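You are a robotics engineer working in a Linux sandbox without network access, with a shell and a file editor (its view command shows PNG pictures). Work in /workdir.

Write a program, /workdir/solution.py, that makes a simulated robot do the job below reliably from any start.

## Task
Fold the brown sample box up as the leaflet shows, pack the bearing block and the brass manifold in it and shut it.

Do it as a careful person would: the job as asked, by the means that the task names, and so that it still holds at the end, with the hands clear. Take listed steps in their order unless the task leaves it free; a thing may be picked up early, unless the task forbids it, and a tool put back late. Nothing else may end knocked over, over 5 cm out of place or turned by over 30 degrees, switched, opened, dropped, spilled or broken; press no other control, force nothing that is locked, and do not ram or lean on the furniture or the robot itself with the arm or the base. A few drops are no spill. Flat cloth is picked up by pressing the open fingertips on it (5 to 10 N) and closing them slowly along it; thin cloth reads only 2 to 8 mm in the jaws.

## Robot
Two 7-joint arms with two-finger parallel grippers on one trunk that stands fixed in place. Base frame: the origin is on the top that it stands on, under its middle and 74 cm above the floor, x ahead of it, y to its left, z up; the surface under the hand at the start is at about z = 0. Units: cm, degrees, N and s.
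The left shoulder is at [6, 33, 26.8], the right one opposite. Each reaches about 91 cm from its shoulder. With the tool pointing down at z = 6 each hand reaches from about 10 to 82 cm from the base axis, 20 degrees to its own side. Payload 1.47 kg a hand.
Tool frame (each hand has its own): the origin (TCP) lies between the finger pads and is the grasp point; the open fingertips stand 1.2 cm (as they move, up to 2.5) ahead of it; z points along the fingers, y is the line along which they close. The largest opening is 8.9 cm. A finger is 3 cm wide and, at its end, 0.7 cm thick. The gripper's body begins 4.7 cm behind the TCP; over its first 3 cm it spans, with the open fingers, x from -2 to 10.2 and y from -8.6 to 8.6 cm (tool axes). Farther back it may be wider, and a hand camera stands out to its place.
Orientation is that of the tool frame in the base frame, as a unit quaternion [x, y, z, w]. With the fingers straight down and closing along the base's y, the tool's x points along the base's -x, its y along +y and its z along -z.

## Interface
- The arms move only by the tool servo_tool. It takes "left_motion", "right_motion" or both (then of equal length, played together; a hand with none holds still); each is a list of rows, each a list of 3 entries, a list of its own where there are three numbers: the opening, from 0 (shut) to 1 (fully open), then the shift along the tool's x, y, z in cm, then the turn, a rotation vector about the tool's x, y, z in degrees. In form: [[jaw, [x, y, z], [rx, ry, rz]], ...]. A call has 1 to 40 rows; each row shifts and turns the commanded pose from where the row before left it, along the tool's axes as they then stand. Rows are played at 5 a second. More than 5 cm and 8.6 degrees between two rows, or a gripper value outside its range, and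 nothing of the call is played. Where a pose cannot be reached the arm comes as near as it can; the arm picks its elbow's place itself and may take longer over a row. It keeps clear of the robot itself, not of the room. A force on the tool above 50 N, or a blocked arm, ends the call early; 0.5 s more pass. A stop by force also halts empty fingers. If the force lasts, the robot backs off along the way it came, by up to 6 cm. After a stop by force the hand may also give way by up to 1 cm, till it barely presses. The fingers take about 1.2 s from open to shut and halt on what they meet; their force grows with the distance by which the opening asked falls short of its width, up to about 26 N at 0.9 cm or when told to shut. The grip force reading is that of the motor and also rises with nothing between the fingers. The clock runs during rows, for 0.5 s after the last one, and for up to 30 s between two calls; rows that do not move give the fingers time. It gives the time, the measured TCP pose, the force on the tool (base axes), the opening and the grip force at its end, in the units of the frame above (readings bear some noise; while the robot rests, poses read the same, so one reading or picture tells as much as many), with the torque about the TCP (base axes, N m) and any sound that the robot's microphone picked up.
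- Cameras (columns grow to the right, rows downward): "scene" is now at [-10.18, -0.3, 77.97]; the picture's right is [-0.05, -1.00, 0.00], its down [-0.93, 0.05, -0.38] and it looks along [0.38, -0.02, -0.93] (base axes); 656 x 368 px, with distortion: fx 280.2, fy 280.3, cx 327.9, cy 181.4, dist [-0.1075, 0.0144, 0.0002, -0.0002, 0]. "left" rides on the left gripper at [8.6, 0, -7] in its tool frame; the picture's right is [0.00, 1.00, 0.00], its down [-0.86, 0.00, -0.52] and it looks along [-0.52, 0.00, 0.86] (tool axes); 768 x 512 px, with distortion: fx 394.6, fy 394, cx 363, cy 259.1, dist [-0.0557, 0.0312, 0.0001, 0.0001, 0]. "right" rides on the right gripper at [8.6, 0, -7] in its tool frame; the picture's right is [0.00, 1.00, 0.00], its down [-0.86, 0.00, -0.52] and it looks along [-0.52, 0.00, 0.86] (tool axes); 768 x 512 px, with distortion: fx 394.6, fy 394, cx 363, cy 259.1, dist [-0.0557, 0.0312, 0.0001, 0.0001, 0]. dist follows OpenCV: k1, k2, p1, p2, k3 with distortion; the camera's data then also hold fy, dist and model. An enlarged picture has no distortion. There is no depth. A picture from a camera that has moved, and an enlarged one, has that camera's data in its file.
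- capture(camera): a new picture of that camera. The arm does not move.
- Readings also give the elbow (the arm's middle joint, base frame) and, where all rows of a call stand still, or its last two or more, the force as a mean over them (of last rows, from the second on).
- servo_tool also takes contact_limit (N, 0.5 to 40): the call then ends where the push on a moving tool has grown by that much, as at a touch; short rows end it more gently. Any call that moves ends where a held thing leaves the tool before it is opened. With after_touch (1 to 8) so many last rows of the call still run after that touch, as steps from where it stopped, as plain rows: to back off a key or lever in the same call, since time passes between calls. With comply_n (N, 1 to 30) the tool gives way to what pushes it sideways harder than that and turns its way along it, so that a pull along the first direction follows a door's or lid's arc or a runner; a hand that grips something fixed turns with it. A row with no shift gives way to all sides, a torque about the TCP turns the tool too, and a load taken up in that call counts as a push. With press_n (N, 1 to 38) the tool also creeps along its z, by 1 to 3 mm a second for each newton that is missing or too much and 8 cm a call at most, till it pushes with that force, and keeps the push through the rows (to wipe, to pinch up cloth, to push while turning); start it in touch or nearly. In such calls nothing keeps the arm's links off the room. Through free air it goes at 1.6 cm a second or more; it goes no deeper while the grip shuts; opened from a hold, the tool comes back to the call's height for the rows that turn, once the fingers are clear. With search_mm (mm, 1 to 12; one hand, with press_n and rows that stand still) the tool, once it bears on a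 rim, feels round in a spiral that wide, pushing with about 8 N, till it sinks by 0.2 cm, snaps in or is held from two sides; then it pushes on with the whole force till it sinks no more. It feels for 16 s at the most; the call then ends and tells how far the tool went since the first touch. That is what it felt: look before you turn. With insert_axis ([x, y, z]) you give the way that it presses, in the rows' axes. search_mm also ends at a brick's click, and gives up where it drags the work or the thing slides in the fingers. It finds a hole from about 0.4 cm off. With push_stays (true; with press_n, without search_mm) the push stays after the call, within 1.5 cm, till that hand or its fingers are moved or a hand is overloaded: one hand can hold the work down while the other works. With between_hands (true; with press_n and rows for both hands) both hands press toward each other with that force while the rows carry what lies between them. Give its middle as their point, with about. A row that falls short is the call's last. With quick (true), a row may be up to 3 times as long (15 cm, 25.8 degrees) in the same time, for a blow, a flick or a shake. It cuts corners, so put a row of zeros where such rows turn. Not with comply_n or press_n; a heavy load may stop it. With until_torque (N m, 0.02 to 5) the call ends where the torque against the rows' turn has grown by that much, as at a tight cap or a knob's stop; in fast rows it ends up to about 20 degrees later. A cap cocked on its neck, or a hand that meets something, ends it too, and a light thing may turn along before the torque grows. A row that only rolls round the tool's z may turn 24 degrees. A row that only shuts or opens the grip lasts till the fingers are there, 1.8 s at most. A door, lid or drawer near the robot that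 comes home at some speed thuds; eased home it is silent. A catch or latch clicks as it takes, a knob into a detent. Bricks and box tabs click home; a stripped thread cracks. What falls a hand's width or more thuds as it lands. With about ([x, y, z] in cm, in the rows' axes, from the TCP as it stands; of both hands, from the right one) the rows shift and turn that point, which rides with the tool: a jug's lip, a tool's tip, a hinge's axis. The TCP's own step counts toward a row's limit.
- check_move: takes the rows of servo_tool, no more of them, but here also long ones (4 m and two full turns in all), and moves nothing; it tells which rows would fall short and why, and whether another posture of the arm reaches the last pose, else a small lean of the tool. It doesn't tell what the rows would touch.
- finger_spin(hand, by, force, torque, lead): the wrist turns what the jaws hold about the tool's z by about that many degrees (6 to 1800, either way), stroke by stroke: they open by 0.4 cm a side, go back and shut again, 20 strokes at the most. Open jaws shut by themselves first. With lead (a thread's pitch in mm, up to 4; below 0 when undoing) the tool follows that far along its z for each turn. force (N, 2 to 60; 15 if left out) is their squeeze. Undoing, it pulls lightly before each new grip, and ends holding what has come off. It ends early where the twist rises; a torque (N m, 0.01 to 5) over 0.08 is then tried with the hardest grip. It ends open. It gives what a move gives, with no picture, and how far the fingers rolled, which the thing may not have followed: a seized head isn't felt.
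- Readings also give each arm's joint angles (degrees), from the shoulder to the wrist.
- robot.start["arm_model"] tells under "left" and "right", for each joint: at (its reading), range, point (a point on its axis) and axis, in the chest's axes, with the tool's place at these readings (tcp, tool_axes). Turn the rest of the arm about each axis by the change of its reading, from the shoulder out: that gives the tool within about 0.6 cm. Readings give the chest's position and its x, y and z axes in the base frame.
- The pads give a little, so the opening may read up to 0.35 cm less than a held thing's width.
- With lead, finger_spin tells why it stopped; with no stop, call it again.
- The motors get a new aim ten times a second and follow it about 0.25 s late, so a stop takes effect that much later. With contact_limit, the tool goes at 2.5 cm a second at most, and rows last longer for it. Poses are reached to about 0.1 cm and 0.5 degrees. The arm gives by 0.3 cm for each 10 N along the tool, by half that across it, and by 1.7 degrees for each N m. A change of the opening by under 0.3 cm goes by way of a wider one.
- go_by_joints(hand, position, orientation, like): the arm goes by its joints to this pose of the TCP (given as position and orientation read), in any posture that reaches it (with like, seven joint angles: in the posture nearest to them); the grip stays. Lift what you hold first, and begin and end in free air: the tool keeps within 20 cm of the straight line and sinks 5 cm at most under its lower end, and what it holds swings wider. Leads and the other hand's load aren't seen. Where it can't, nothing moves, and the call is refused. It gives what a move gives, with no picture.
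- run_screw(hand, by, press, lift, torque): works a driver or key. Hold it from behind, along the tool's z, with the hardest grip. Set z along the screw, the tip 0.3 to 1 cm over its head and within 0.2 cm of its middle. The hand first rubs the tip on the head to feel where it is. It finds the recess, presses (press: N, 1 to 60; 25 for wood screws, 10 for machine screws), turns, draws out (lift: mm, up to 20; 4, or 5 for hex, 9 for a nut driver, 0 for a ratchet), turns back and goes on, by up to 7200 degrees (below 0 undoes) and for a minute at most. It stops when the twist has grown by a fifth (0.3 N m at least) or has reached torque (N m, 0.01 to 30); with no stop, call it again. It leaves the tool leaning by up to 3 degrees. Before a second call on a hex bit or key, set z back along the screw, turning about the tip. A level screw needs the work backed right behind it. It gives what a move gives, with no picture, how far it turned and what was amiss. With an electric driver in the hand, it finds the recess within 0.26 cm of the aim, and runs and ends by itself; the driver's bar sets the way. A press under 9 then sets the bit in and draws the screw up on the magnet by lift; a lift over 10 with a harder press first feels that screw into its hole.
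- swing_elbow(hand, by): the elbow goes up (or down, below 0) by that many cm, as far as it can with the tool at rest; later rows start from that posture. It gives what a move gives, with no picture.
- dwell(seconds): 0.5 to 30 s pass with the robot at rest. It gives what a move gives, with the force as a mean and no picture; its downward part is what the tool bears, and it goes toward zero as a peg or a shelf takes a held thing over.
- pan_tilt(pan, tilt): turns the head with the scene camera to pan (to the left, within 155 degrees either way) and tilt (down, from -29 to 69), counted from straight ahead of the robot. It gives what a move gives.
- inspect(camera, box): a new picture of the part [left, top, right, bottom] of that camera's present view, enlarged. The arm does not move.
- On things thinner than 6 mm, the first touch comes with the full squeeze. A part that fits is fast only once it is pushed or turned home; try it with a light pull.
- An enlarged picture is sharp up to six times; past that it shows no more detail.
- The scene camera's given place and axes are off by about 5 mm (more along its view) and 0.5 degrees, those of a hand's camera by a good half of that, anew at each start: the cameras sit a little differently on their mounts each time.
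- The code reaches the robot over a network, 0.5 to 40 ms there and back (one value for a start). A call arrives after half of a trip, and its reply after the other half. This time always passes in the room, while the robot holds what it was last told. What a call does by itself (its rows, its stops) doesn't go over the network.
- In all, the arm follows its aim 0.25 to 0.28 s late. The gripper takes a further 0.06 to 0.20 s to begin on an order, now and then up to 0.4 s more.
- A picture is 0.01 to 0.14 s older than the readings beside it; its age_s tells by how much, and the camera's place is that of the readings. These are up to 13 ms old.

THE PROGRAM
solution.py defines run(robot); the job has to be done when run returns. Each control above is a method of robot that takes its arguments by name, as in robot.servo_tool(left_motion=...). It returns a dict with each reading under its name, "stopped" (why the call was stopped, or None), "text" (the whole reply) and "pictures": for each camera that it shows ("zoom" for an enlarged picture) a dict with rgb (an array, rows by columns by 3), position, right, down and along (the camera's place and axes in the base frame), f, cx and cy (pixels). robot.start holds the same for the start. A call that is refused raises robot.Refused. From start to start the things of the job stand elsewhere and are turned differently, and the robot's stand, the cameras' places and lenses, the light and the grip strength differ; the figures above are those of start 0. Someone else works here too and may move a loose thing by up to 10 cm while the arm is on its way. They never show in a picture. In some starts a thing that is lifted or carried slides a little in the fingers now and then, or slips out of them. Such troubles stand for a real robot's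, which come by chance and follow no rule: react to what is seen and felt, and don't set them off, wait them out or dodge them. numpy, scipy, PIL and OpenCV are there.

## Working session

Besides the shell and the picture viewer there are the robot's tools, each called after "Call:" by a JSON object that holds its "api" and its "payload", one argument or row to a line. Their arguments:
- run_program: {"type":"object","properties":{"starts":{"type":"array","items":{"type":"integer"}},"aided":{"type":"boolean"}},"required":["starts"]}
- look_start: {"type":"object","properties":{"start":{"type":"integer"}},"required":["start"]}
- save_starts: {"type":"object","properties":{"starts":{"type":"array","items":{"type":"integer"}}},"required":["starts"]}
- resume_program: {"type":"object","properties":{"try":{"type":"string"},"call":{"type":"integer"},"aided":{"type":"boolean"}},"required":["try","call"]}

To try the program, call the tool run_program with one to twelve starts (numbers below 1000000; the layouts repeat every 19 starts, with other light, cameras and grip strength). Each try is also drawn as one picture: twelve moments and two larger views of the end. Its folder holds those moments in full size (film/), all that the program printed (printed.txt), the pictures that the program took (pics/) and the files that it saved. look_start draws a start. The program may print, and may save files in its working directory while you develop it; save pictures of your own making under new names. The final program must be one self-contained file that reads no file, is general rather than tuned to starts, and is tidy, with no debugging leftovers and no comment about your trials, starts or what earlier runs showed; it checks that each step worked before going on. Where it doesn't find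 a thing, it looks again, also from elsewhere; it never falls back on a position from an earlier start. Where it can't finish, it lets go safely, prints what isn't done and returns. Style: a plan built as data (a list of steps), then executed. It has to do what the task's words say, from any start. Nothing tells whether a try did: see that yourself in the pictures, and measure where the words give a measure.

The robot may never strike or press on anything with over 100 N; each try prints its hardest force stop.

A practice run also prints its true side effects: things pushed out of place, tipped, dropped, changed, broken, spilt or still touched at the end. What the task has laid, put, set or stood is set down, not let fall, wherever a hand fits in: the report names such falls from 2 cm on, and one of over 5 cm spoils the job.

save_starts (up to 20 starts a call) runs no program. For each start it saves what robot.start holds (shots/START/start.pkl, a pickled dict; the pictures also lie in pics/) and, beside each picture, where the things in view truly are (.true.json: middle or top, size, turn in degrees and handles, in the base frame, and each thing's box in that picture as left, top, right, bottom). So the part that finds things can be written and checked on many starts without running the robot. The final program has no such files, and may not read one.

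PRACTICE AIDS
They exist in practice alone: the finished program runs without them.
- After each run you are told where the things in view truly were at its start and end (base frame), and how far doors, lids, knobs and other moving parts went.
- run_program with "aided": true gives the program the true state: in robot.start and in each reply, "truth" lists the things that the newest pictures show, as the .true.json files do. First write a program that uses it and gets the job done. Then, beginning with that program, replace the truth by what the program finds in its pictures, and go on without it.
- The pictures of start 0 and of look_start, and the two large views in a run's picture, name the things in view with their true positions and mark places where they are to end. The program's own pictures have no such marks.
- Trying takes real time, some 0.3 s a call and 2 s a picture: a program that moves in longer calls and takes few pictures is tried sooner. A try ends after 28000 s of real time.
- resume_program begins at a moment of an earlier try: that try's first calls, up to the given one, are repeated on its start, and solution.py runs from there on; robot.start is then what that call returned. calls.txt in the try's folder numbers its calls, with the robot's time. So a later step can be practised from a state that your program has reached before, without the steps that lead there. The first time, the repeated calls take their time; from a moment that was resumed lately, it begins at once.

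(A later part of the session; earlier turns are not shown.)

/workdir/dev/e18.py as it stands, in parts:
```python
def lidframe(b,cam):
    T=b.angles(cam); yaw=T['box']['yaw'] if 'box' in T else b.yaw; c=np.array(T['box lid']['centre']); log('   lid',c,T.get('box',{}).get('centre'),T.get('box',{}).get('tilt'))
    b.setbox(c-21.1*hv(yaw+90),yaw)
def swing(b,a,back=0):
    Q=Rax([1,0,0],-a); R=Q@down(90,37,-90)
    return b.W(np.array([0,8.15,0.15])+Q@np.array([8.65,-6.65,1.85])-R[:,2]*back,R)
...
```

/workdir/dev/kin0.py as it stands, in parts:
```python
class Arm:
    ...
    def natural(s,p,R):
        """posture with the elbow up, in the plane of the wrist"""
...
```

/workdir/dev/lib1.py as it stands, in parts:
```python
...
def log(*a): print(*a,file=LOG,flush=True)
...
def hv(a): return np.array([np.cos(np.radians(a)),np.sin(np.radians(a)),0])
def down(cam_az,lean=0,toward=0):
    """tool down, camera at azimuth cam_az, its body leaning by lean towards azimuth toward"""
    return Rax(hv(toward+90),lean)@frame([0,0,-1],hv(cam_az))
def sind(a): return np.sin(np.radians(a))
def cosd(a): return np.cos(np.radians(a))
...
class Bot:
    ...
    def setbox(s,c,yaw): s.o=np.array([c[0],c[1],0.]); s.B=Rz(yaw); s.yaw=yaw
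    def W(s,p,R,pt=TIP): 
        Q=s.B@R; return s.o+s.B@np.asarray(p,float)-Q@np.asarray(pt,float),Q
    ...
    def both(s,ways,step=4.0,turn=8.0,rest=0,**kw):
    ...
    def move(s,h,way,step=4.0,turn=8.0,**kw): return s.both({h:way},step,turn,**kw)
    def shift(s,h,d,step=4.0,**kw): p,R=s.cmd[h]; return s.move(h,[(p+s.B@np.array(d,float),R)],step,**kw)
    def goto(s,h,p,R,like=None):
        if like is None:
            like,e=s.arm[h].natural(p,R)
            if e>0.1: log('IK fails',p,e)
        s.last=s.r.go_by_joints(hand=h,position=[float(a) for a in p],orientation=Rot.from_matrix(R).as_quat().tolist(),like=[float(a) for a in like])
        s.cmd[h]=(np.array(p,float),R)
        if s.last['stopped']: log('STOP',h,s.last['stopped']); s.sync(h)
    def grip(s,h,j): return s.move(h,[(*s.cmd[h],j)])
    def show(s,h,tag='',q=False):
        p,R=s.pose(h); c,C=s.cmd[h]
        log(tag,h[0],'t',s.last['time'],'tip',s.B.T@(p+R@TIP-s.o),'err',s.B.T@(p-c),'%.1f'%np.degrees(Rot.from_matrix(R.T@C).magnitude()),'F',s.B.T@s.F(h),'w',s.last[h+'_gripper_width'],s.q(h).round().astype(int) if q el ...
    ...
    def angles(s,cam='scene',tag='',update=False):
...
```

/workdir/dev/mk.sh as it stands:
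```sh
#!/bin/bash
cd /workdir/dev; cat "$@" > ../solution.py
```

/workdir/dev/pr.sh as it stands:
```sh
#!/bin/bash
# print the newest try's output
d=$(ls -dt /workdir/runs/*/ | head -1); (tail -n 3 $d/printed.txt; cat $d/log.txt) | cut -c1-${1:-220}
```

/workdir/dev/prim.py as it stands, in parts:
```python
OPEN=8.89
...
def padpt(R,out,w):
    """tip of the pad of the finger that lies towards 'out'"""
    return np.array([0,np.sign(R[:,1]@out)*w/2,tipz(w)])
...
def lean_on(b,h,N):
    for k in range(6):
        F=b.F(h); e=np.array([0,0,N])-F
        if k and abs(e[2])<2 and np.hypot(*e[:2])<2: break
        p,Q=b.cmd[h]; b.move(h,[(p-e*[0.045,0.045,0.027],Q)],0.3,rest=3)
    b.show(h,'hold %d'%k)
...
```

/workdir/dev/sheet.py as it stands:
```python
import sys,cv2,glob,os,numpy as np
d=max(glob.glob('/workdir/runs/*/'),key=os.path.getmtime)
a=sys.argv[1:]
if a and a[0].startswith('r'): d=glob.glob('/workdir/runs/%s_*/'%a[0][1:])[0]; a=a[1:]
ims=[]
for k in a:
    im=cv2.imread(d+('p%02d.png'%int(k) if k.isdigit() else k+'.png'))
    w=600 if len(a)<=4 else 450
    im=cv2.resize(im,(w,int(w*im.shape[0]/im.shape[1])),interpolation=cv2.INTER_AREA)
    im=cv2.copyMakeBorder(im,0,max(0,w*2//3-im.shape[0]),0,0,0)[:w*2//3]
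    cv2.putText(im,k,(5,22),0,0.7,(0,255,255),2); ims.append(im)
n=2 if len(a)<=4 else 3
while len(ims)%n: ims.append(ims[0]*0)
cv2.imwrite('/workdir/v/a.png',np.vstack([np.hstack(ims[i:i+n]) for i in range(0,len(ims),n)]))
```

View /workdir/runs/002_start4/leaf.png

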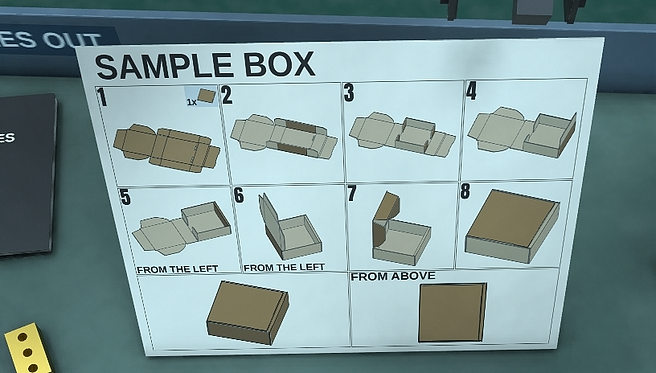

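View /workdir/runs/002_start4/leaf4.png

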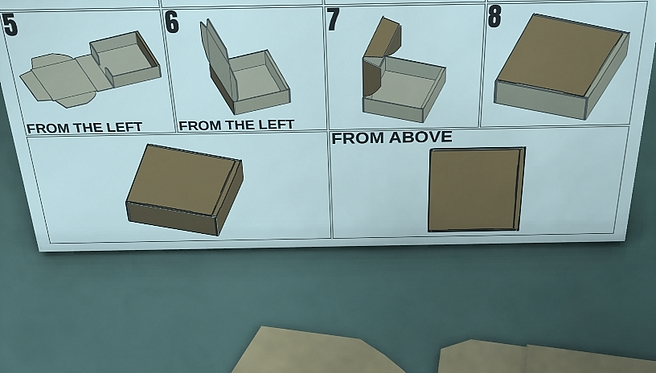

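```bash
cd /workdir/dev; sed -n '1,/^def run/p' e18.py | head -n -1 > prim2.py
cat >> prim2.py <<'E'
def lidpt(al,r,bw=88):
    return np.array([8.15+5.55*cosd(bw),0.15+5.55*sind(bw)])+r*np.array([-cosd(al),sind(al)])+0.15*np.array([sind(al),cosd(al)])
def claw(b,x,al,r,lam,w,cam=180,bw=88):
    """rear fingertip on the lid at r"""
    R=down(cam,lam,90); A=lidpt(al,r,bw)+max(0,0.65*sind(lam-al))*np.array([sind(al),cosd(al)])
    return (*b.W([x,A[0],A[1]],R,padpt(R,hv(90),w)),w/OPEN)
def tuck(b,x,al,r,fl,rb,cam=180,bw=88):
    A=lidpt(al,r,bw); g=180-al+fl
    K=lidpt(al,15.2,bw)-0.15*np.array([sind(al),cosd(al)])
    B=K+rb*np.array([cosd(g),sind(g)])+0.15*np.array([sind(g),-cosd(g)])
    d=B-A; lam=np.degrees(np.arctan2(d[1],-d[0])); log('    tuck',al,fl,A,B,'lam %.1f w %.2f'%(lam,np.hypot(*d)))
    return claw(b,x,al,r,lam,np.hypot(*d),cam,bw)
E
cat > e19.py <<'E'
def run(robot):
    b=Bot(robot); g='right'; h='left'; lidframe(b,g+' scene')
    b.goto(g,*swing(b,31,12)); b.move(g,[(*swing(b,31,7),3/OPEN),swing(b,31)]); b.grip(g,0); b.show(g,'pinch',True)
    b.move(g,[swing(b,a) for a in np.linspace(31,0,7)],rest=1); b.show(g,0,True); b.grip(g,3/OPEN); b.grip(g,3/OPEN)
    b.move(g,[swing(b,0,9)]); b.angles(g+' scene',update=True)
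    R=down(0,45,-90); low=np.array([4,-7.85,5.85+0.46]); log(b.arm[g].natural(*b.W(low,R)))
    b.goto(g,*b.W(low+[0,-2,14],R))
    b.move(g,[(*b.W(low+[0,-1,5],R),0),b.W(low+[0,0,1],R),b.W(low,R),b.W(low-[0,0,0.2],R)],rest=3); lean_on(b,g,25); b.show(g,'',True); b.angles(g)
    x=-2.5
    def S(bw,ps,r,lam=25):
        t=np.array([8.15,0.15])+5.55*np.array([cosd(bw),sind(bw)])+r*np.array([cosd(ps),sind(ps)])+0.15*np.array([sind(ps),-cosd(ps)])
        e=0.65*np.array([cosd(lam),-sind(lam)]); n=np.array([sind(ps),-cosd(ps)])
        t=t+e*np.clip(e@n*8,-1,1)
        return b.W([x,t[0],t[1]],down(180,lam,90))
    for p in (b.W([x,31,22],down(180,50,90)),S(35,35,13,60),S(90,115,10,40)): log(b.arm[h].natural(*p))
    b.angles('scene')
E
./mk.sh lib1.py kin0.py prim.py prim2.py e19.py
```

```text
(no output)
```

Call:
{"api": "resume_program", "payload": {
  "try": "052_start13",
  "call": 315,
  "aided": true
}}

```text
start 13: the program ran to its end; ended at 486 s after 21 calls; force stops 0; side effects: none; picture: runs/053_start13/film.png
truly, at the start (base frame, cm): brown sample box middle [15.6, -2.5, 0.2], turned 7.0 degrees; bearing block middle [56.1, -35.2, 0.9], turned -60.0 degrees; brown sample box inside top [15.6, -2.4, 0.3], turned 7.0 degrees; brass manifold middle [26.1, 29.0, 0.9], turned -147.0 degrees; leaflet middle [44.9, 3.0, 13.3], turned -92.0 degrees; brown sample box right back ear middle [25.6, 9.5, 0.2], turned to 0.0 degrees (shut 90.0, open 0.0); stapler arm middle [39.5, -30.9, 4.1], turned to -0.0 degrees (shut 0.0, open 9.0); brown sample box right side middle [26.9, -1.1, 0.2], turned to -0.0 degrees (shut 90.0, open 0.0); brown sample box right front ear middle [28.2, -11.8, 0.2], turned to -0.0 degrees (shut 90.0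, open 0.0); brown sample box right lid wing middle [23.1, 20.2, 0.2], turned to 0.0 degrees (shut 90.0, open 0.0); stapler middle [39.5, -31.0, 1.6], turned 77.0 degrees; brown sample box back wall middle [14.2, 8.3, 0.2], turned to -0.0 degrees (shut 90.0, open 0.0); brown sample box inner wall middle [17.7, -19.5, 0.2], turned to -0.0 degrees (shut 90.0, open 0.0); brown sample box wall top middle [17.3, -16.5, 0.2], turned to -0.0 degrees (shut 90.0, open 0.0); brown sample box front wall middle [16.9, -13.4, 0.2], turned to -0.0 degrees (shut 90.0, open 0.0); brown sample box lid middle [12.9, 18.6, 0.2], turned to 0.0 degrees (shut 90.0, open 0.0)
truly, at the end (base frame, cm): brown sample box middle [26.2, -15.7, 0.2], turned 2.0 degrees; bearing block middle [56.1, -35.2, 0.9], turned -60.0 degrees; brown sample box inside top [26.2, -15.6, 0.3], turned 2.0 degrees; brass manifold middle [27.0, 45.9, 0.9], turned -120.0 degrees; brown sample box right front ear middle [32.2, -23.4, 2.9], turned to 89.6 degrees (shut 90.0, open 0.0); brown sample box front wall middle [26.5, -23.9, 2.9], turned to 89.5 degrees (shut 90.0, open 0.0); brown sample box inner wall middle [26.4, -23.2, 3.0], turned to 93.1 degrees (shut 90.0, open 0.0); brown sample box wall top middle [26.5, -23.6, 5.7], turned to 86.2 degrees (shut 90.0, open 0.0); stapler arm middle [39.5, -30.9, 4.1], turned to -0.0 degrees (shut 0.0, open 9.0); stapler middle [39.5, -31.0, 1.6], turned 77.0 degrees; brown sample box right side middle [34.8, -15.4, 2.9], turned to 89.9 degrees (shut 90.0, open 0.0); brown sample box lid flap middle [25.3, 10.9, 12.6], turned to 51.5 degrees (shut 90.0, open 0.0); brown sample box left side middle [17.5, -16.0, 2.9], turned to 89.0 degrees (shut 90.0, open 0.0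); brown sample box right back ear middle [31.6, -7.6, 2.9], turned to 87.3 degrees (shut 90.0, open 0.0); brown sample box left back ear middle [20.2, -8.0, 3.0], turned to 88.9 degrees (shut 90.0, open 0.0); brown sample box back wall middle [25.8, -5.2, 1.5], turned to 30.1 degrees (shut 90.0, open 0.0)
truly, parts that move: brown sample box right back ear turns from 90 (shut) to 0 (open) degrees: 0 at the start, 0 to 89.5 on the way, 87.3 at the end; stapler arm turns from 0 (shut) to 9 (open) degrees: -0 at the start, -0 to -0 on the way, -0 at the end; brown sample box right side turns from 90 (shut) to 0 (open) degrees: -0 at the start, -0 to 89.9 on the way, 89.9 at the end; brown sample box right front ear turns from 90 (shut) to 0 (open) degrees: -0 at the start, -0 to 89.6 on the way, 89.6 at the end; brown sample box right lid wing turns from 90 (shut) to 0 (open) degrees: 0 at the start, 0 to 92.4 on the way, 92.3 at the end; brown sample box back wall turns from 90 (shut) to 0 (open) degrees: -0 at the start, -0.3 to 88 on the way, 30.1 at the end; brown sample box inner wall turns from 90 (shut) to 0 (open) degrees: -0 at the start, -0 to 93.1 on the way, 93.1 at the end; brown sample box wall top turns from 90 (shut) to 0 (open) degrees: -0 at the start, -0 to 86.2 on the way, 86.2 at the end
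```

```bash
cd /workdir/dev; ./pr.sh; python3 sheet.py 3 4 5 6
```

```text
  [2]  ([26.2, -15.3, 4.4], 1.0, 31) rlw=92.4 rbe=87.3 llw=92.4 lbe=88.9 lf=51.6 bw=31.2 rs=89.6 wt=86.2 ls=89 iw=93 rfe=89.6
   lid [25.8  4.8  0.2] [26.2, -15.3, 4.4] 31
pinch r t 464.2 tip [8.52 3.46 5.08] err [-0.12  0.06 -0.08] 0.3 F [-0.39  0.51  0.1 ] w 0.26 [ 27  -8   6 155  12  30 -68]
0 r t 466.3 tip [8.68 1.42 2.02] err [ 0.02 -0.07  0.02] 0.2 F [0.41 0.29 2.7 ] w 0.26 [  30    0  -14  158   74   37 -142]
  [4]  ([26.2, -16.6, 0.2], 1.0, 0) fw=89.5 bw=29.7
(array([-21.05, -13.31,   4.69, 164.87,  53.04,  59.35, -58.56]), np.float64(0.0011808530157793261))
hold 5 r t 486.3 tip [ 4.02 -7.82  2.07] err [ 0.03  0.04 -0.07] 0.2 F [-0.61 -0.79 -0.3 ] w 0.0 
 r t 486.3 tip [ 4.02 -7.82  2.07] err [ 0.03  0.04 -0.07] 0.2 F [-0.61 -0.79 -0.3 ] w 0.0 [-21  -2   7 164  60  53 -68]
  [5]  ([26.2, -15.7, 0.2], 2.0, 0) bw=30.1
(array([ -6.92, -69.46,   1.32, 173.96,  51.18,  85.05, 165.21]), np.float64(0.00367689780859997))
(array([  65.63,  -94.57, -126.21,  177.3 ,  -90.02,   41.87, -132.24]), np.float64(0.8660600178043383))
(array([ 134.42,  -20.98,  -72.05,  155.25,    1.09,   -3.99, -122.98]), np.float64(0.0008591018797782694))
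  [6]  ([26.2, -15.7, 0.2], 2.0, 0) 
```

View /workdir/v/a.png

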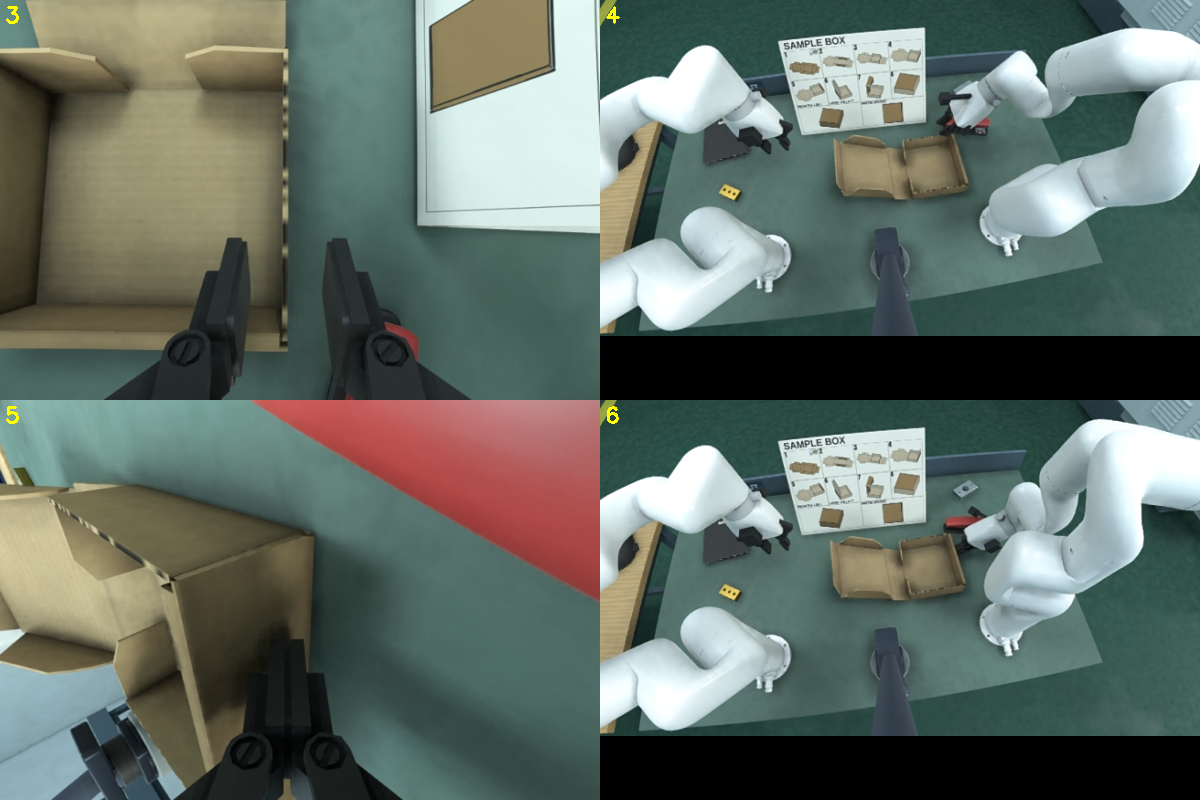

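```bash
cd /workdir/dev; tail -2 ../runs/053_start13/calls.txt
cat >> prim2.py <<'E'
def inside(b,cam,tag=''):
    T=b.angles(cam,tag)
    if 'box' in T: c=np.array(T['box']['centre']); yaw=T['box']['yaw']; b.setbox(c+0.1*hv(yaw+90),yaw)
def chainpt(bw,l,r):
    ps=bw+l; return np.array([8.15,0.15])+5.55*np.array([cosd(bw),sind(bw)])+r*np.array([cosd(ps),sind(ps)])+0.15*np.array([sind(ps),-cosd(ps)])
def edge(b,x,t,lam,side,w=0,cam=0):
    """tip edge (side=-1: the one toward -y) of the shut fingers at t; lam: lean toward +y"""
    R=down(cam,lam,90); pt=np.array([0,np.sign(R[1,1])*side*0.65,2.45])
    return (*b.W([x,t[0],t[1]],R,pt),0)
def cup(b,x,A,lam,w,cam=0):
    R=down(cam,lam,90); return (*b.W([x,A[0],A[1]],R,padpt(R,hv(-90),w)),min(1,w/OPEN))
def cup2(b,x,al,r,B=(8.35,4.3)):
    A=chainpt(90,90-al,r); d=np.array(B)-A; log('    cup',al,A,np.degrees(np.arctan2(-d[1],d[0])),np.hypot(*d))
    return cup(b,x,A,np.degrees(np.arctan2(-d[1],d[0])),min(OPEN,np.hypot(*d)))
E
cat > e20.py <<'E'
def run(robot):
    b=Bot(robot); g='right'; h='left'; inside(b,'scene'); x=1.0
    b.move(g,[edge(b,x,(-9.5,3),-45,1),edge(b,x,(-9.5,4.8),-45,1),edge(b,x,(-8.35,4.8),-45,1)]); b.show(g,'stop',True)
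    K=chainpt(30,0,15.2)
    b.goto(h,*edge(b,x,K+[3,8],24,-1)[:2]); b.move(h,[edge(b,x,K+[2,-1.0],24,-1),edge(b,x,K+[0.1,-1.0],24,-1)]); b.show(h,'at',True); b.angles('scene')
    path=[(30,0,15.2,1.0,24),(50,6,15.2,1.6,30),(62,11,15.2,2.2,35),(72,16,11.5,0,35),(85,25,8,0,30),(90,38,6.3,0,25),(90,52,6.6,0,25),(90,65,7.0,0,22)]
    for p,q in zip(path,path[1:]):
        way=[]
        for t in np.linspace(0,1,6)[1:]:
            bw,l,r,lap,lam=np.array(p)+(np.array(q)-p)*t; way.append(edge(b,x,chainpt(bw,l,r)-[0,lap],lam,-1))
        b.move(h,way,rest=2); b.show(h,q); b.show(g); b.angles('scene '+h)
    A=chainpt(90,65,7.0)
    b.move(h,[cup(b,x,A,20,w) for w in np.linspace(0,OPEN,16)],rest=3); b.show(h,'open'); b.angles('scene '+h)
    b.move(h,[cup(b,x,A,30,OPEN),cup2(b,x,22,8.0)],1.0,4,rest=2); b.show(h,'cup'); b.angles('scene '+h+' '+g)
    b.move(g,[edge(b,x,(-12,4.8),-45,1),edge(b,x,(-12,8.0),-35,1)]); b.angles(g)
    b.move(g,[edge(b,x,(-9.0,8.0),-35,1),edge(b,x,(-7.5,8.0),-30,1)],0.5,rest=2); b.show(g,'flap'); b.show(h); b.angles(g+' '+h)
    b.move(g,[edge(b,x,(-6.0,8.0),-30,1)],0.5,rest=2); b.show(g,'flap'); b.show(h); b.angles(g+' '+h)
    b.both({h:[cup2(b,x,al,7.9) for al in np.linspace(22,12,7)[1:]],g:[edge(b,x,(-6.0-0.3*t,8.0-1.2*t),-30,1) for t in np.linspace(0,1,7)[1:]]},rest=2); b.show(g,'in'); b.show(h); b.angles(g+' '+h)
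    b.move(g,[edge(b,x,(-9,7.0),-30,1)],0.5,rest=2); b.show(h); b.angles(g+' '+h)
    b.move(g,[edge(b,x,(-9,11.0),-30,1),edge(b,x,(-5.5,11),-20,-1),edge(b,x,(-5.5,9),-20,-1)]); b.angles(g)
    b.move(g,[edge(b,x,(-5.5,7),-20,-1)],0.5,rest=2); b.show(g,'down'); b.angles(g+' '+h)
    b.move(g,[edge(b,x,(-5.5,5.7),-20,-1)],0.3,rest=8); b.show(g,'shut'); b.angles(g+' '+h); log(b.last.get('heard'))
    b.shift(h,[0,1,0],0.5); b.shift(h,[0,8,14]); b.angles(h)
    b.shift(g,[0,0,2],0.5); b.angles(g+' '+h); b.shift(g,[0,-6,12]); b.last=b.r.dwell(seconds=10); b.angles(g+' scene')
E
./mk.sh lib1.py kin0.py prim.py prim2.py e20.py
```

```text
335 486.3 s capture
336 486.4 s capture
```

Call:
{"api": "resume_program", "payload": {
  "try": "053_start13",
  "call": 336,
  "aided": true
}}

```text
start 13: the program ran to its end; ended at 544 s after 65 calls; force stops 0; side effects: none; picture: runs/054_start13/film.png
truly, at the start (base frame, cm): brown sample box middle [15.6, -2.5, 0.2], turned 7.0 degrees; bearing block middle [56.1, -35.2, 0.9], turned -60.0 degrees; brown sample box inside top [15.6, -2.4, 0.3], turned 7.0 degrees; brass manifold middle [26.1, 29.0, 0.9], turned -147.0 degrees; leaflet middle [44.9, 3.0, 13.3], turned -92.0 degrees; brown sample box right back ear middle [25.6, 9.5, 0.2], turned to 0.0 degrees (shut 90.0, open 0.0); stapler arm middle [39.5, -30.9, 4.1], turned to -0.0 degrees (shut 0.0, open 9.0); brown sample box right side middle [26.9, -1.1, 0.2], turned to -0.0 degrees (shut 90.0, open 0.0); brown sample box right front ear middle [28.2, -11.8, 0.2], turned to -0.0 degrees (shut 90.0, open 0.0); brown sample box right lid wing middle [23.1, 20.2, 0.2], turned to 0.0 degrees (shut 90.0, open 0.0); stapler middle [39.5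, -31.0, 1.6], turned 77.0 degrees; brown sample box back wall middle [14.2, 8.3, 0.2], turned to -0.0 degrees (shut 90.0, open 0.0); brown sample box inner wall middle [17.7, -19.5, 0.2], turned to -0.0 degrees (shut 90.0, open 0.0); brown sample box wall top middle [17.3, -16.5, 0.2], turned to -0.0 degrees (shut 90.0, open 0.0); brown sample box front wall middle [16.9, -13.4, 0.2], turned to -0.0 degrees (shut 90.0, open 0.0); brown sample box lid middle [12.9, 18.6, 0.2], turned to 0.0 degrees (shut 90.0, open 0.0)
truly, at the end (base frame, cm): brown sample box middle [26.3, -16.3, 0.2], turned 2.0 degrees; bearing block middle [56.1, -35.2, 0.9], turned -60.0 degrees; brass manifold middle [27.0, 45.9, 0.9], turned -120.0 degrees; brown sample box wall top middle [26.5, -24.1, 5.7], turned to 86.1 degrees (shut 90.0, open 0.0); brown sample box lid flap middle [26.5, -23.3, 3.4], turned to 87.6 degrees (shut 90.0, open 0.0); brown sample box back wall middle [26.0, -8.0, 2.9], turned to 87.7 degrees (shut 90.0, open 0.0); brown sample box front wall middle [26.5, -24.4, 2.9], turned to 89.5 degrees (shut 90.0, open 0.0); brown sample box inner wall middle [26.5, -23.7, 3.0], turned to 93.2 degrees (shut 90.0, open 0.0); brown sample box right back ear middle [31.7, -8.2, 2.9], turned to 89.5 degrees (shut 90.0, open 0.0); brown sample box right front ear middle [32.2, -23.9, 2.9], turned to 89.6 degrees (shut 90.0, open 0.0); brown sample box lid middle [26.3, -15.5, 5.7], turned to 92.1 degrees (shut 90.0, open 0.0); stapler arm middle [39.5, -30.9, 4.1], turned to -0.0 degrees (shut 0.0, open 9.0); brown sample box right lid wing middle [34.4, -15.6, 3.5], turned to 91.9 degrees (shut 90.0, open 0.0); brown sample box right side middle [34.9, -16.0, 2.9], turned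 to 89.8 degrees (shut 90.0, open 0.0); brown sample box left lid wing middle [18.1, -16.1, 3.5], turned to 91.6 degrees (shut 90.0, open 0.0); brown sample box left side middle [17.6, -16.5, 2.9], turned to 89.3 degrees (shut 90.0, open 0.0)
truly, parts that move: brown sample box right back ear turns from 90 (shut) to 0 (open) degrees: 0 at the start, 0 to 90.1 on the way, 89.5 at the end; stapler arm turns from 0 (shut) to 9 (open) degrees: -0 at the start, -0 to -0 on the way, -0 at the end; brown sample box right side turns from 90 (shut) to 0 (open) degrees: -0 at the start, -0 to 89.9 on the way, 89.8 at the end; brown sample box right front ear turns from 90 (shut) to 0 (open) degrees: -0 at the start, -0 to 89.6 on the way, 89.6 at the end; brown sample box right lid wing turns from 90 (shut) to 0 (open) degrees: 0 at the start, 0 to 92.4 on the way, 91.9 at the end; brown sample box back wall turns from 90 (shut) to 0 (open) degrees: -0 at the start, -0 to 90.5 on the way, 87.7 at the end; brown sample box inner wall turns from 90 (shut) to 0 (open) degrees: -0 at the start, -0 to 93.2 on the way, 93.2 at the end; brown sample box wall top turns from 90 (shut) to 0 (open) degrees: -0 at the start, -0 to 86.2 on the way, 86.1 at the end
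```

```bash
cd /workdir/dev; ./pr.sh 170
```

```text
  [1]  ([26.2, -15.7, 0.2], 2.0, 0) iw=93.1 wt=86.2 rs=89.9 lf=51.5 ls=89 rbe=87.3 lbe=88.9 bw=30.1 rlw=92.3 l=-0.9
stop r t 487.5 tip [ 1.02 -8.88  4.31] err [ 0.02 -0.06 -0.01] 0.5 F [ 0.59 -0.22  0.3 ] w 0.01 [-22 -13   5 169  54  57 -63]
at l t 490.4 tip [ 0.98 26.91  9.09] err [-0.02  0.02 -0.04] 0.3 F [ 0.29 -0.41  0.4 ] w 0.01 [ 36 -36   3 174  39  32   8]
  [2]  ([26.2, -15.8, 0.2], 2.0, 0) lf=54 llw=92.3
(50, 6, 15.2, 1.6, 30) l t 492.3 tip [ 0.98 20.82 15.  ] err [-0.02 -0.09  0.01] 0.2 F [-0.2   0.11 -0.4 ] w 0.01 
 r t 492.3 tip [ 1.05 -8.89  4.32] err [ 0.05 -0.07 -0.01] 0.3 F [-1.02 -0.46 -0.3 ] w 0.01 
  [4]  ([26.2, -15.8, 0.2], 2.0, 0) lf=51.8 l=1.7 bw=52.6 fw=89.5 rfe=89.6
(62, 11, 15.2, 2.2, 35) l t 494.3 tip [ 0.98 15.85 16.91] err [-0.02 -0.02 -0.06] 0.1 F [ 0.01  0.2  -0.2 ] w 0.01 
 r t 494.3 tip [ 1.05 -8.89  4.32] err [ 0.05 -0.07 -0.01] 0.3 F [-1.09  0.24 -0.6 ] w 0.01 
  [6]  ([26.2, -15.8, 0.2], 2.0, 0) l=3.7
(72, 16, 11.5, 0, 35) l t 496.3 tip [ 0.95 10.93 16.49] err [-0.06 -0.02 -0.05] 0.1 F [-0.3   0.11 -0.5 ] w 0.01 
 r t 496.3 tip [ 1.05 -8.9   4.32] err [ 0.05 -0.08 -0.01] 0.3 F [-0.21 -0.39  0.3 ] w 0.01 
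  [8]  ([26.3, -15.8, 0.2], 2.0, 0) l=5.6
(85, 25, 8, 0, 30) l t 498.3 tip [ 0.92  6.65 12.88] err [-0.07  0.06 -0.04] 0.3 F [-0.35  1.51  0.5 ] w 0.01 
 r t 498.3 tip [ 1.06 -8.93  4.32] err [ 0.06 -0.11 -0.  ] 0.5 F [-0.28 -2.39 -0.2 ] w 0.01 
  [10]  ([26.3, -15.8, 0.2], 2.0, 0) l=13.2 lf=51.4 bw=90.5 rbe=90
(90, 38, 6.3, 0, 25) l t 500.3 tip [ 0.99  5.02 10.5 ] err [-0.01  0.05  0.02] 0.2 F [-0.19  0.21  1.2 ] w 0.01 
 r t 500.3 tip [ 1.05 -8.91  4.33] err [ 0.05 -0.09 -0.  ] 0.3 F [ 0.65 -1.42  1.3 ] w 0.01 
  [12]  ([26.2, -15.8, 0.2], 2.0, 0) l=33.8 lbe=90.1
(90, 52, 6.6, 0, 25) l t 502.3 tip [0.97 3.64 9.61] err [-0.03  0.01  0.  ] 0.2 F [0.73 0.97 0.4 ] w 0.01 
 r t 502.3 tip [ 1.06 -8.93  4.32] err [ 0.06 -0.11 -0.  ] 0.5 F [-0.26 -1.59  0.2 ] w 0.01 
  [14]  ([26.2, -15.9, 0.2], 2.0, 0) l=48.5
(90, 65, 7.0, 0, 22) l t 504.3 tip [1.06 2.73 8.82] err [0.05 0.27 0.27] 0.3 F [-1.52  8.06  7.1 ] w 0.01 
 r t 504.3 tip [ 1.05 -9.03  4.35] err [ 0.05 -0.22  0.01] 0.1 F [ 0.58 -6.32 -2.2 ] w 0.01 
  [16]  ([26.3, -16.0, 0.2], 2.0, 0) l=58.5 lf=50.3
open l t 508.7 tip [0.95 5.7  6.11] err [-0.05  0.08  0.  ] 0.2 F [0.71 0.18 2.1 ] w 8.88 
  [18]  ([26.2, -15.8, 0.2], 2.0, 0) l=63.5 lf=51.7
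    cup 22 [0.79 8.84] 30.959089535410403 8.81746090722512
cup l t 510.7 tip [0.99 4.02 5.51] err [-0.    0.07 -0.02] 0.2 F [-0.44  1.82  1.  ] w 8.88 
  [21]  ([26.2, -15.8, 0.2], 2.0, 0) l=66.4
  [22]  ([26.2, -15.8, 0.2], 2.0, 0) 
flap r t 515.4 tip [ 0.95 -8.24  7.45] err [-0.04 -0.16 -0.22] 0.6 F [ 2.13 -4.88 -4.8 ] w 0.01 
 l t 515.4 tip [1.05 3.96 6.23] err [0.06 0.06 0.67] 1.3 F [-2.    5.67 11.7 ] w 8.98 
  [24]  ([26.2, -15.9, 0.2], 2.0, 0) lf=83.4 l=65 bw=85.4 rbe=89.3
flap r t 517.0 tip [ 0.83 -6.67  7.36] err [-0.15 -0.09 -0.31] 0.6 F [ 1.06 -3.94 -6.6 ] w 0.01 
 l t 517.0 tip [1.05 3.74 6.45] err [ 0.04 -0.16  0.89] 1.3 F [-2.39  3.29 14.7 ] w 8.98 
  [26]  ([26.2, -15.9, 0.2], 2.0, 0) lf=109.6 l=60.3 bw=88.3
    cup 20.333333333333332 [0.79 8.59] 29.56314573733276 8.68647542258204
    cup 18.666666666666668 [0.71 8.37] 28.059860498435135 8.653597221454215
    cup 17.0 [0.64 8.15] 26.551414827684017 8.620080674363276
    cup 15.333333333333332 [0.57 7.93] 25.037649562930177 8.585946832129357
    cup 13.666666666666666 [0.51 7.71] 23.51840449022945 8.55121735819409
    cup 12.0 [0.45 7.49] 21.993518414422756 8.515914531632337
in r t 519.2 tip [ 0.93 -6.95  6.42] err [-0.06 -0.08 -0.05] 0.4 F [ 0.01 -2.6  -1.8 ] w 0.01 
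 l t 519.2 tip [1.01 4.08 5.13] err [0.01 0.1  0.25] 0.4 F [-0.42  2.42  6.5 ] w 8.81 
  [28]  ([26.3, -15.7, 0.2], 2.0, 0) lf=109 l=75.5 bw=86 llw=91.9
 l t 521.4 tip [1.02 4.08 5.01] err [0.02 0.1  0.13] 0.4 F [-0.05  1.5   3.4 ] w 8.73 
  [30]  ([26.3, -15.7, 0.2], 2.0, 0) l=76.7 lf=93.1 bw=86.4
   >> stopped in row 4 (left hand): the held thing left the tool; the commanded pose is now the measured one
  [31]  ([26.3, -16.2, 0.2], 2.0, 0) l=80
down r t 525.0 tip [ 0.97 -4.86  7.21] err [-0.02  0.04 -0.  ] 0.4 F [-0.3   0.11  0.2 ] w 0.01 
  [33]  ([26.3, -16.3, 0.2], 2.0, 0) bw=87.3 l=87 lf=91.3
shut r t 528.2 tip [ 0.94 -4.88  5.98] err [-0.06  0.02  0.07] 0.4 F [0.01 0.3  1.  ] w 0.01 
  [35]  ([26.3, -16.3, 0.2], 2.0, 0) bw=87.7 l=92.1 lf=87.7 rlw=91.9
None
  [36]  ([26.3, -16.3, 0.2], 2.0, 0) 
  [38]  ([26.3, -16.3, 0.2], 2.0, 0) 
  [40]  ([26.3, -16.3, 0.2], 2.0, 0) 
```

View /workdir/runs/054_start13/film.png

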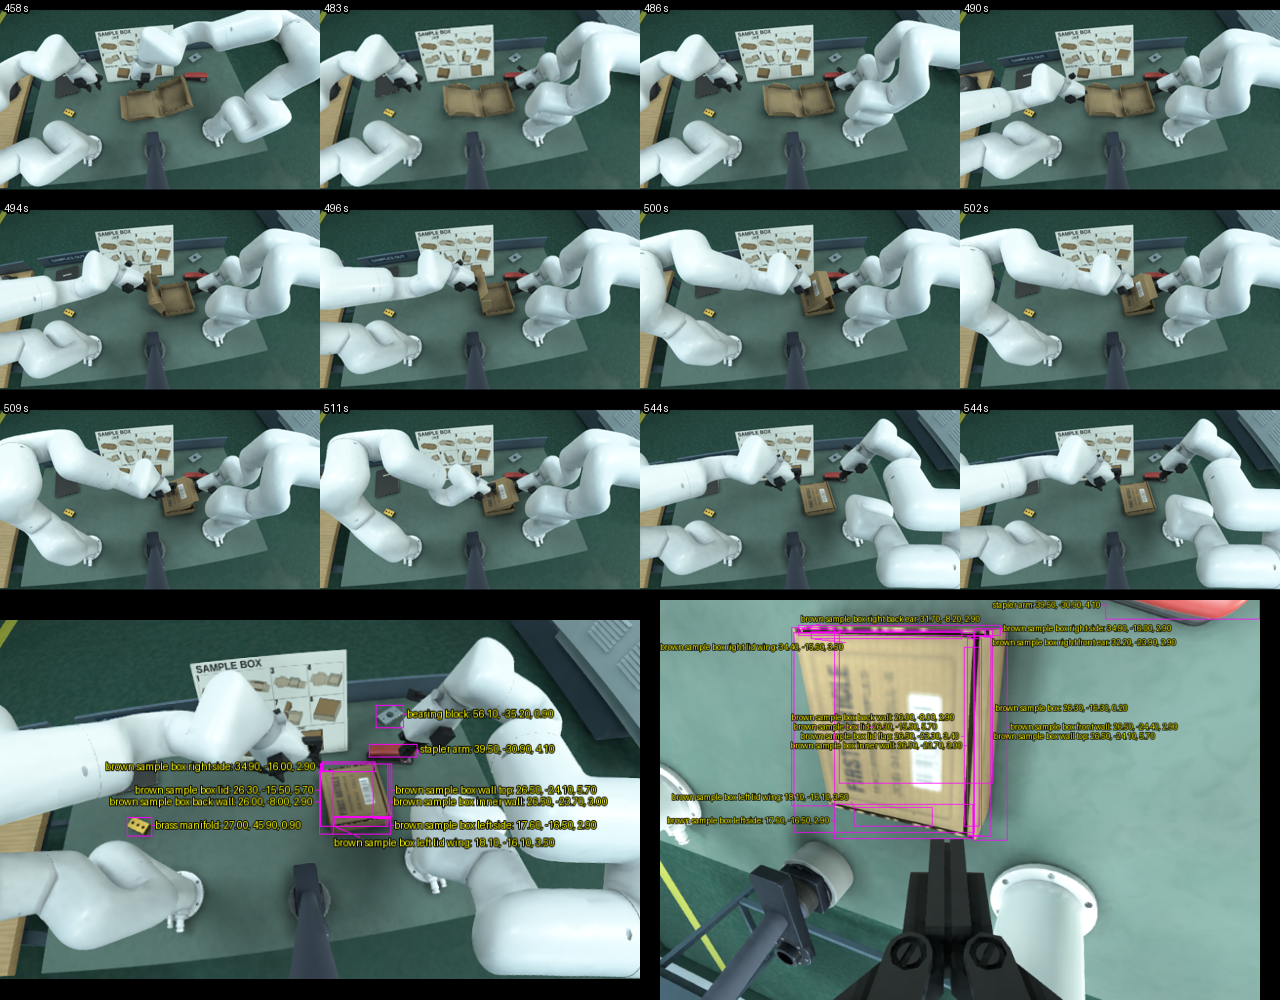

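```bash
cd /workdir
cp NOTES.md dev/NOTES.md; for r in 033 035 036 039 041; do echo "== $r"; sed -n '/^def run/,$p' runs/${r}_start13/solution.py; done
```

```text
== 033
def run(robot):
    b=Bot(robot); b.angles('right',update=True); h='left'
    hold(b,'right',(0,-5),down(0,18,-90)); b.angles('right',update=True)
    wall(b,h,(8.65,-0.5),0,5.25,90,top=144.5,secs=6,side=2)
    R=b.B.T@b.cmd[h][1]; b.move(h,[b.W([5,6,9],R),b.W([-13,3,9],down(90,6,180))]); lean_on(b,'right',30); b.angles(h,update=True)
    wall(b,h,(-8.65,-0.5),180,5.25,-90,top=144.5,secs=6,side=-2,go=False)
    R=down(80); lean_on(b,'right',15)
    b.move(h,[(*b.W([-12,9,10],R),0)]); b.angles(h,update=True)
    ear(b,h,-1,1,84,80,go=False,top=150); b.angles(h,update=True)
    ear(b,h,1,1,84,80,go=False,top=150); b.angles('scene')
    b.move(h,[b.W([0,14,14],R)])
    unhold(b,'right',[0,-14,14]); h='right'
    hold(b,'left',(0,5),down(0,18,90),N=15); b.angles('right',update=True)
    R=down(-90); b.goto(h,*b.W([-8,-12,20],R))
    ear(b,h,-1,-1,82,-90,go=False,top=150); b.angles(h,update=True)
    ear(b,h,1,-1,82,-90,go=False,top=150)
    upright(b,h,1,-4,-90); upright(b,h,-1,-4,-90); b.angles('scene')
== 035
def run(robot):
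    b=Bot(robot); h='left'; b.angles(h,update=True); R=down(80)
    ear(b,h,-1,1,84,15,lean=5); b.angles(h,update=True)
    ear(b,h,1,1,84,70,lean=20); b.angles('scene')
    b.move(h,[b.W([0,14,14],R)])
    unhold(b,'right',[0,-14,14]); h='right'
    hold(b,'left',(0,5),down(0,18,90),N=15); b.angles('right',update=True)
    ear(b,h,-1,-1,82,-15,lean=5); b.angles(h,update=True)
    ear(b,h,1,-1,82,-70,lean=20)
    upright(b,h,1,-4,-90); upright(b,h,-1,-4,-90); b.angles('scene')
== 036
def run(robot):
    b=Bot(robot); h='right'; b.angles(h,update=True); lean_on(b,'left',30)
    b.move(h,[b.W([0,-19,12],down(0,6,-90))])
    stroke(b,h,(0,-14.05),-90,5.55,90,N=12,top=45)
    chain(b,h,(0,-8.15),-90,10.7,90,top=102)
    roll2(b,h)
== 039
def run(robot):
    b=Bot(robot); h='right'; b.angles(h,update=True)
    b.move(h,[b.W([0,-18,12],down(0))])
    p,R=b.cmd['left']; b.move('left',[(p+[0,0,1.6],R)],0.4); b.sync('left'); hold(b,'left',(0,5.5),down(0,28,90),N=20,go=False); b.angles(h,update=True)
    roll3(b,h)
== 041
def run(robot):
    b=Bot(robot); h='right'; b.angles(h,update=True); log(list(robot.start.keys()))
    R=down(0)
    for x in (0,):
        b.move(h,[(*b.W([x,-7.7,8],R),0),b.W([x,-7.7,6.2],R)],rest=4)
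        for z in (5.7,5.4,5.1):
            b.move(h,[b.W([x,-7.7,z],R)],0.2,rest=3); b.show(h,z); b.angles(h); log({k:v for k,v in b.last.items() if 'sound' in k or 'hear' in k})
        log(b.last['text'])
        b.last=robot.dwell(seconds=6)
        b.move(h,[b.W([x,-7.7,9],R)],1); b.angles(h)
```

```bash
cd /workdir; for r in 035 036; do echo "== $r"; cut -c1-150 runs/${r}_start13/log.txt; done
```

```text
== 035
  [1]  ([26.9, -2.8, 0.2], 4.0, 0) lbe=-10.5 rs=86.1 rfe=-11.3 lfe=-10.5 ls=85.5 rbe=-11.3
ear40 l t 133.6 tip [-7.58 12.1   0.88] err [-0.11  0.14 -0.02] 0.4 F [-4.11  1.49  3.8 ] w 0.0 
  [2]  ([26.9, -2.8, 0.2], 4.0, 0) lbe=32.7 bw=-0.8 ls=94.6 l=0.6
ear l t 137.7 tip [-5.25  5.37  1.56] err [-0.    0.08 -0.04] 0.1 F [ 0.95  0.64 -0.2 ] w 0.0 
  [3] top ([27.3, -3.2, 0.2], 1.0, 0) lbe=154 fw=1 ls=80.9 bw=0.2 l=-0.3
  [4] rest ([27.3, -3.2, 0.2], 1.0, 0) lbe=90.3 ls=80
  [5]  ([27.3, -3.2, 0.2], 1.0, 0) 
ear40 l t 152.1 tip [ 7.59 12.13  0.92] err [0.   0.08 0.02] 0.3 F [1.3  0.08 0.1 ] w 0.0 
  [6]  ([27.2, -3.1, 0.2], 1.0, 0) rbe=35.9
ear l t 156.2 tip [5.69 5.06 1.6 ] err [-0.06  0.06  0.  ] 0.5 F [-0.79  0.71  0.4 ] w 0.0 
  [7] top ([27.2, -3.1, 0.2], 1.0, 0) rbe=151.3 rs=81.7
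  [8] rest ([27.2, -3.1, 0.2], 1.0, 0) rbe=88.5 rs=80.8
  [9]  ([27.2, -3.1, 0.2], 1.0, 0) 
hold 3 l t 177.8 tip [0.11 4.95 0.29] err [ 0.22 -0.21  0.54] 0.7 F [-1.29  0.52 13.9 ] w 0.0 
  [10]  ([27.1, -3.4, 0.2], 1.0, 0) fw=0.4
ear40 r t 183.8 tip [ -7.48 -11.9    0.9 ] err [-0.02  0.06 -0.  ] 0.2 F [ 0.58 -1.31  0.2 ] w 0.01 
  [11]  ([27.1, -3.4, 0.2], 1.0, 0) lfe=40.2 ls=91.9
ear r t 187.9 tip [-5.3  -5.16  1.61] err [-0.05  0.12  0.01] 0.2 F [ 1.09 -0.62  0.2 ] w 0.01 
  [12] top ([27.1, -3.4, 0.2], 1.0, 0) lfe=149.2 ls=82
  [13] rest ([27.1, -3.4, 0.2], 1.0, 0) lfe=87.5 ls=81.3
  [14]  ([27.1, -3.4, 0.2], 1.0, 0) 
ear40 r t 200.9 tip [  7.65 -11.99   0.9 ] err [ 0.06  0.04 -0.  ] 0.4 F [ 0.79 -0.71  0.3 ] w 0.01 
  [15]  ([27.1, -3.4, 0.2], 1.0, 0) rfe=36.7 rs=84.8
ear r t 205.1 tip [ 5.79 -4.91  1.56] err [ 0.03  0.07 -0.04] 0.2 F [-0.7  -0.19  0.6 ] w 0.01 
  [16] top ([27.1, -3.4, 0.2], 1.0, 0) rfe=151.3 rs=81.2
  [17] rest ([27.1, -3.4, 0.2], 1.0, 0) rfe=88.7 rs=80.7
  [18] upright ([27.1, -3.4, 0.2], 1.0, 0) rs=91.9
  [19] rest ([27.1, -3.4, 0.2], 1.0, 0) rs=86.8
  [20] upright ([27.1, -3.4, 0.2], 1.0, 0) ls=91.9
  [21] rest ([27.1, -3.4, 0.2], 1.0, 0) ls=86.2
  [22]  ([27.1, -3.4, 0.2], 1.0, 0) 
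== 036
  [1]  ([27.1, -3.4, 0.2], 1.0, 0) rbe=88.4 lbe=90.2 ls=86.2 rs=86.8 lfe=87.4 rfe=88.7 fw=0.4
hold 3 l t 225.8 tip [0.38 5.12 0.28] err [ 0.16 -0.22  1.03] 0.6 F [ 0.42  1.39 28.6 ] w 0.01 
   touch [5.47 0.07] 7.556956707739093
   push [5.39 0.05] 11.282571789473668
   lift [3.84 3.87] [-2.77 -9.65  5.2 ]
  [2] lifted ([27.1, -3.3, 0.1], 1.0, 0) iw=24.8 wt=19 fw=-0.1
  [3] released ([27.1, -3.3, 0.1], 1.0, 0) iw=7.6 wt=4.7
at r t 240.0 tip [ -0.02 -17.18   0.35] err [-0.01 -0.38 -0.02] 1.0 F [ -1.21 -12.18   4.1 ] w 4.35 
30 r t 242.3 tip [ -0.03 -15.42   4.52] err [-0.02 -0.12  0.  ] 0.6 F [-1.98 -4.67  1.  ] w 4.16 
  [4]  ([27.1, -3.3, 0.1], 1.0, 0) iw=23.2 wt=18.6 fw=8.6
60 r t 244.7 tip [ -0.03 -11.32   8.52] err [-0.01  0.06  0.07] 0.4 F [-0.35 -2.99  1.4 ] w 4.11 
  [5]  ([27.1, -3.3, 0.1], 1.0, 0) iw=24.5 wt=23.2 fw=37.3
102 r t 247.0 tip [ 0.06 -3.74  9.74] err [0.07 0.06 0.09] 0.3 F [-0.21 -0.7   1.9 ] w 4.05 
  [6]  ([27.1, -3.3, 0.1], 1.0, 0) iw=19.1 wt=18.4 fw=89.2 lfe=89.5 rfe=89.5
  [7] rest ([27.1, -3.3, 0.1], 1.0, 0) iw=10.5 wt=9 fw=47.6 lfe=87.5 rfe=88.7
  [8] before ([27.1, -3.3, 0.1], 1.0, 0) iw=9 wt=7.4 fw=42.6
(68, 95, 4.4) r t 256.4 tip [  0.05 -14.54   9.18] err [0.05 0.11 0.05] 0.4 F [-0.49  0.61 -0.4 ] w 8.06 
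  [9]  ([27.1, -3.3, 0.1], 1.0, 0) iw=12.9 wt=11.8 fw=70.2
(74, 120, 4.4) r t 258.4 tip [  0.07 -11.94   8.95] err [0.08 0.13 0.14] 0.3 F [-0.8   0.21  4.  ] w 8.07 
  [10]  ([27.1, -3.3, 0.1], 1.0, 0) iw=17.9 wt=16.9 fw=79.6 lfe=88.3
(76, 140, 4.4) r t 260.3 tip [  0.11 -10.42   8.17] err [0.11 0.12 0.28] 0.5 F [-2.19  0.84  4.7 ] w 8.15 
  [11]  ([27.1, -3.3, 0.1], 1.0, 0) iw=23.4 wt=22.3 fw=84.8 lfe=89
(78, 160, 4.4) r t 262.3 tip [ 0.06 -9.31  6.82] err [0.06 0.11 0.24] 0.5 F [-0.61 -0.29  4.2 ] w 8.15 
  [12]  ([27.1, -3.3, 0.1], 1.0, 0) wt=26 iw=24.6 fw=90.5 lfe=90.7 rfe=90.1
(81, 180, 4.4) r t 264.2 tip [ 0.11 -7.92  5.3 ] err [0.11 0.14 0.24] 0.4 F [ 0.29 -0.61  3.7 ] w 8.29 
  [13]  ([27.1, -3.3, 0.1], 1.0, 0) wt=41.3 iw=25.4 rfe=90.9 lfe=91.6
195 r t 266.2 tip [ 0.05 -6.22  5.07] err [0.06 0.21 0.31] 0.3 F [-0.5  -0.19  4.5 ] w 5.16 
  [14]  ([27.1, -3.3, 0.1], 1.0, 0) iw=23 wt=60.2 fw=88.1 lfe=90.2 rfe=89.4
210 r t 268.1 tip [ 0.13 -6.38  4.13] err [0.12 0.12 0.3 ] 0.1 F [ 0.3  -0.11  6.1 ] w 4.69 
  [15]  ([27.1, -3.3, 0.1], 1.0, 0) wt=76.1 iw=23.5 fw=89.6 rfe=92.3 lfe=93.6 rs=87.8 ls=87.4
225 r t 270.0 tip [ 0.12 -6.55  3.52] err [0.12 0.1  0.48] 0.4 F [-1.55 -2.67 11.4 ] w 4.28 
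  [16]  ([27.1, -3.3, 0.1], 1.0, 0) wt=97.7 iw=25.6 rfe=91.5 lfe=91.5 rs=90.3 ls=90.3
240 r t 271.3 tip [ 0.14 -6.86  3.11] err [0.14 0.11 0.59] 0.6 F [-0.71 -6.19 17.1 ] w 3.65 
  [17]  ([27.2, -3.3, 0.1], 1.0, 0) iw=60.4 rfe=90.9 lfe=90.8
252 r t 272.7 tip [ 0.15 -6.89  3.06] err [0.15 0.34 0.77] 0.3 F [-3.43 -1.84 20.1 ] w 3.65 
  [18]  ([27.2, -3.3, 0.1], 1.0, 0) rfe=90 lfe=89.9
pinch r t 275.1 tip [ 0.16 -6.97  3.04] err [0.16 0.81 0.84] 0.7 F [-2.42 10.34 17.5 ] w 3.56 
  [19]  ([27.2, -3.3, 0.1], 1.0, 0) iw=62.1 fw=88.9 rfe=89.6
   >> stopped in row 3 (right hand): the held thing left the tool; the commanded pose is now the measured one
  [21] rest ([26.9, -3.3, 0.2], 1.0, 0) iw=39 wt=67.5 fw=46.4 rfe=88.6 lfe=87.5 rs=86.8 ls=86.2
```

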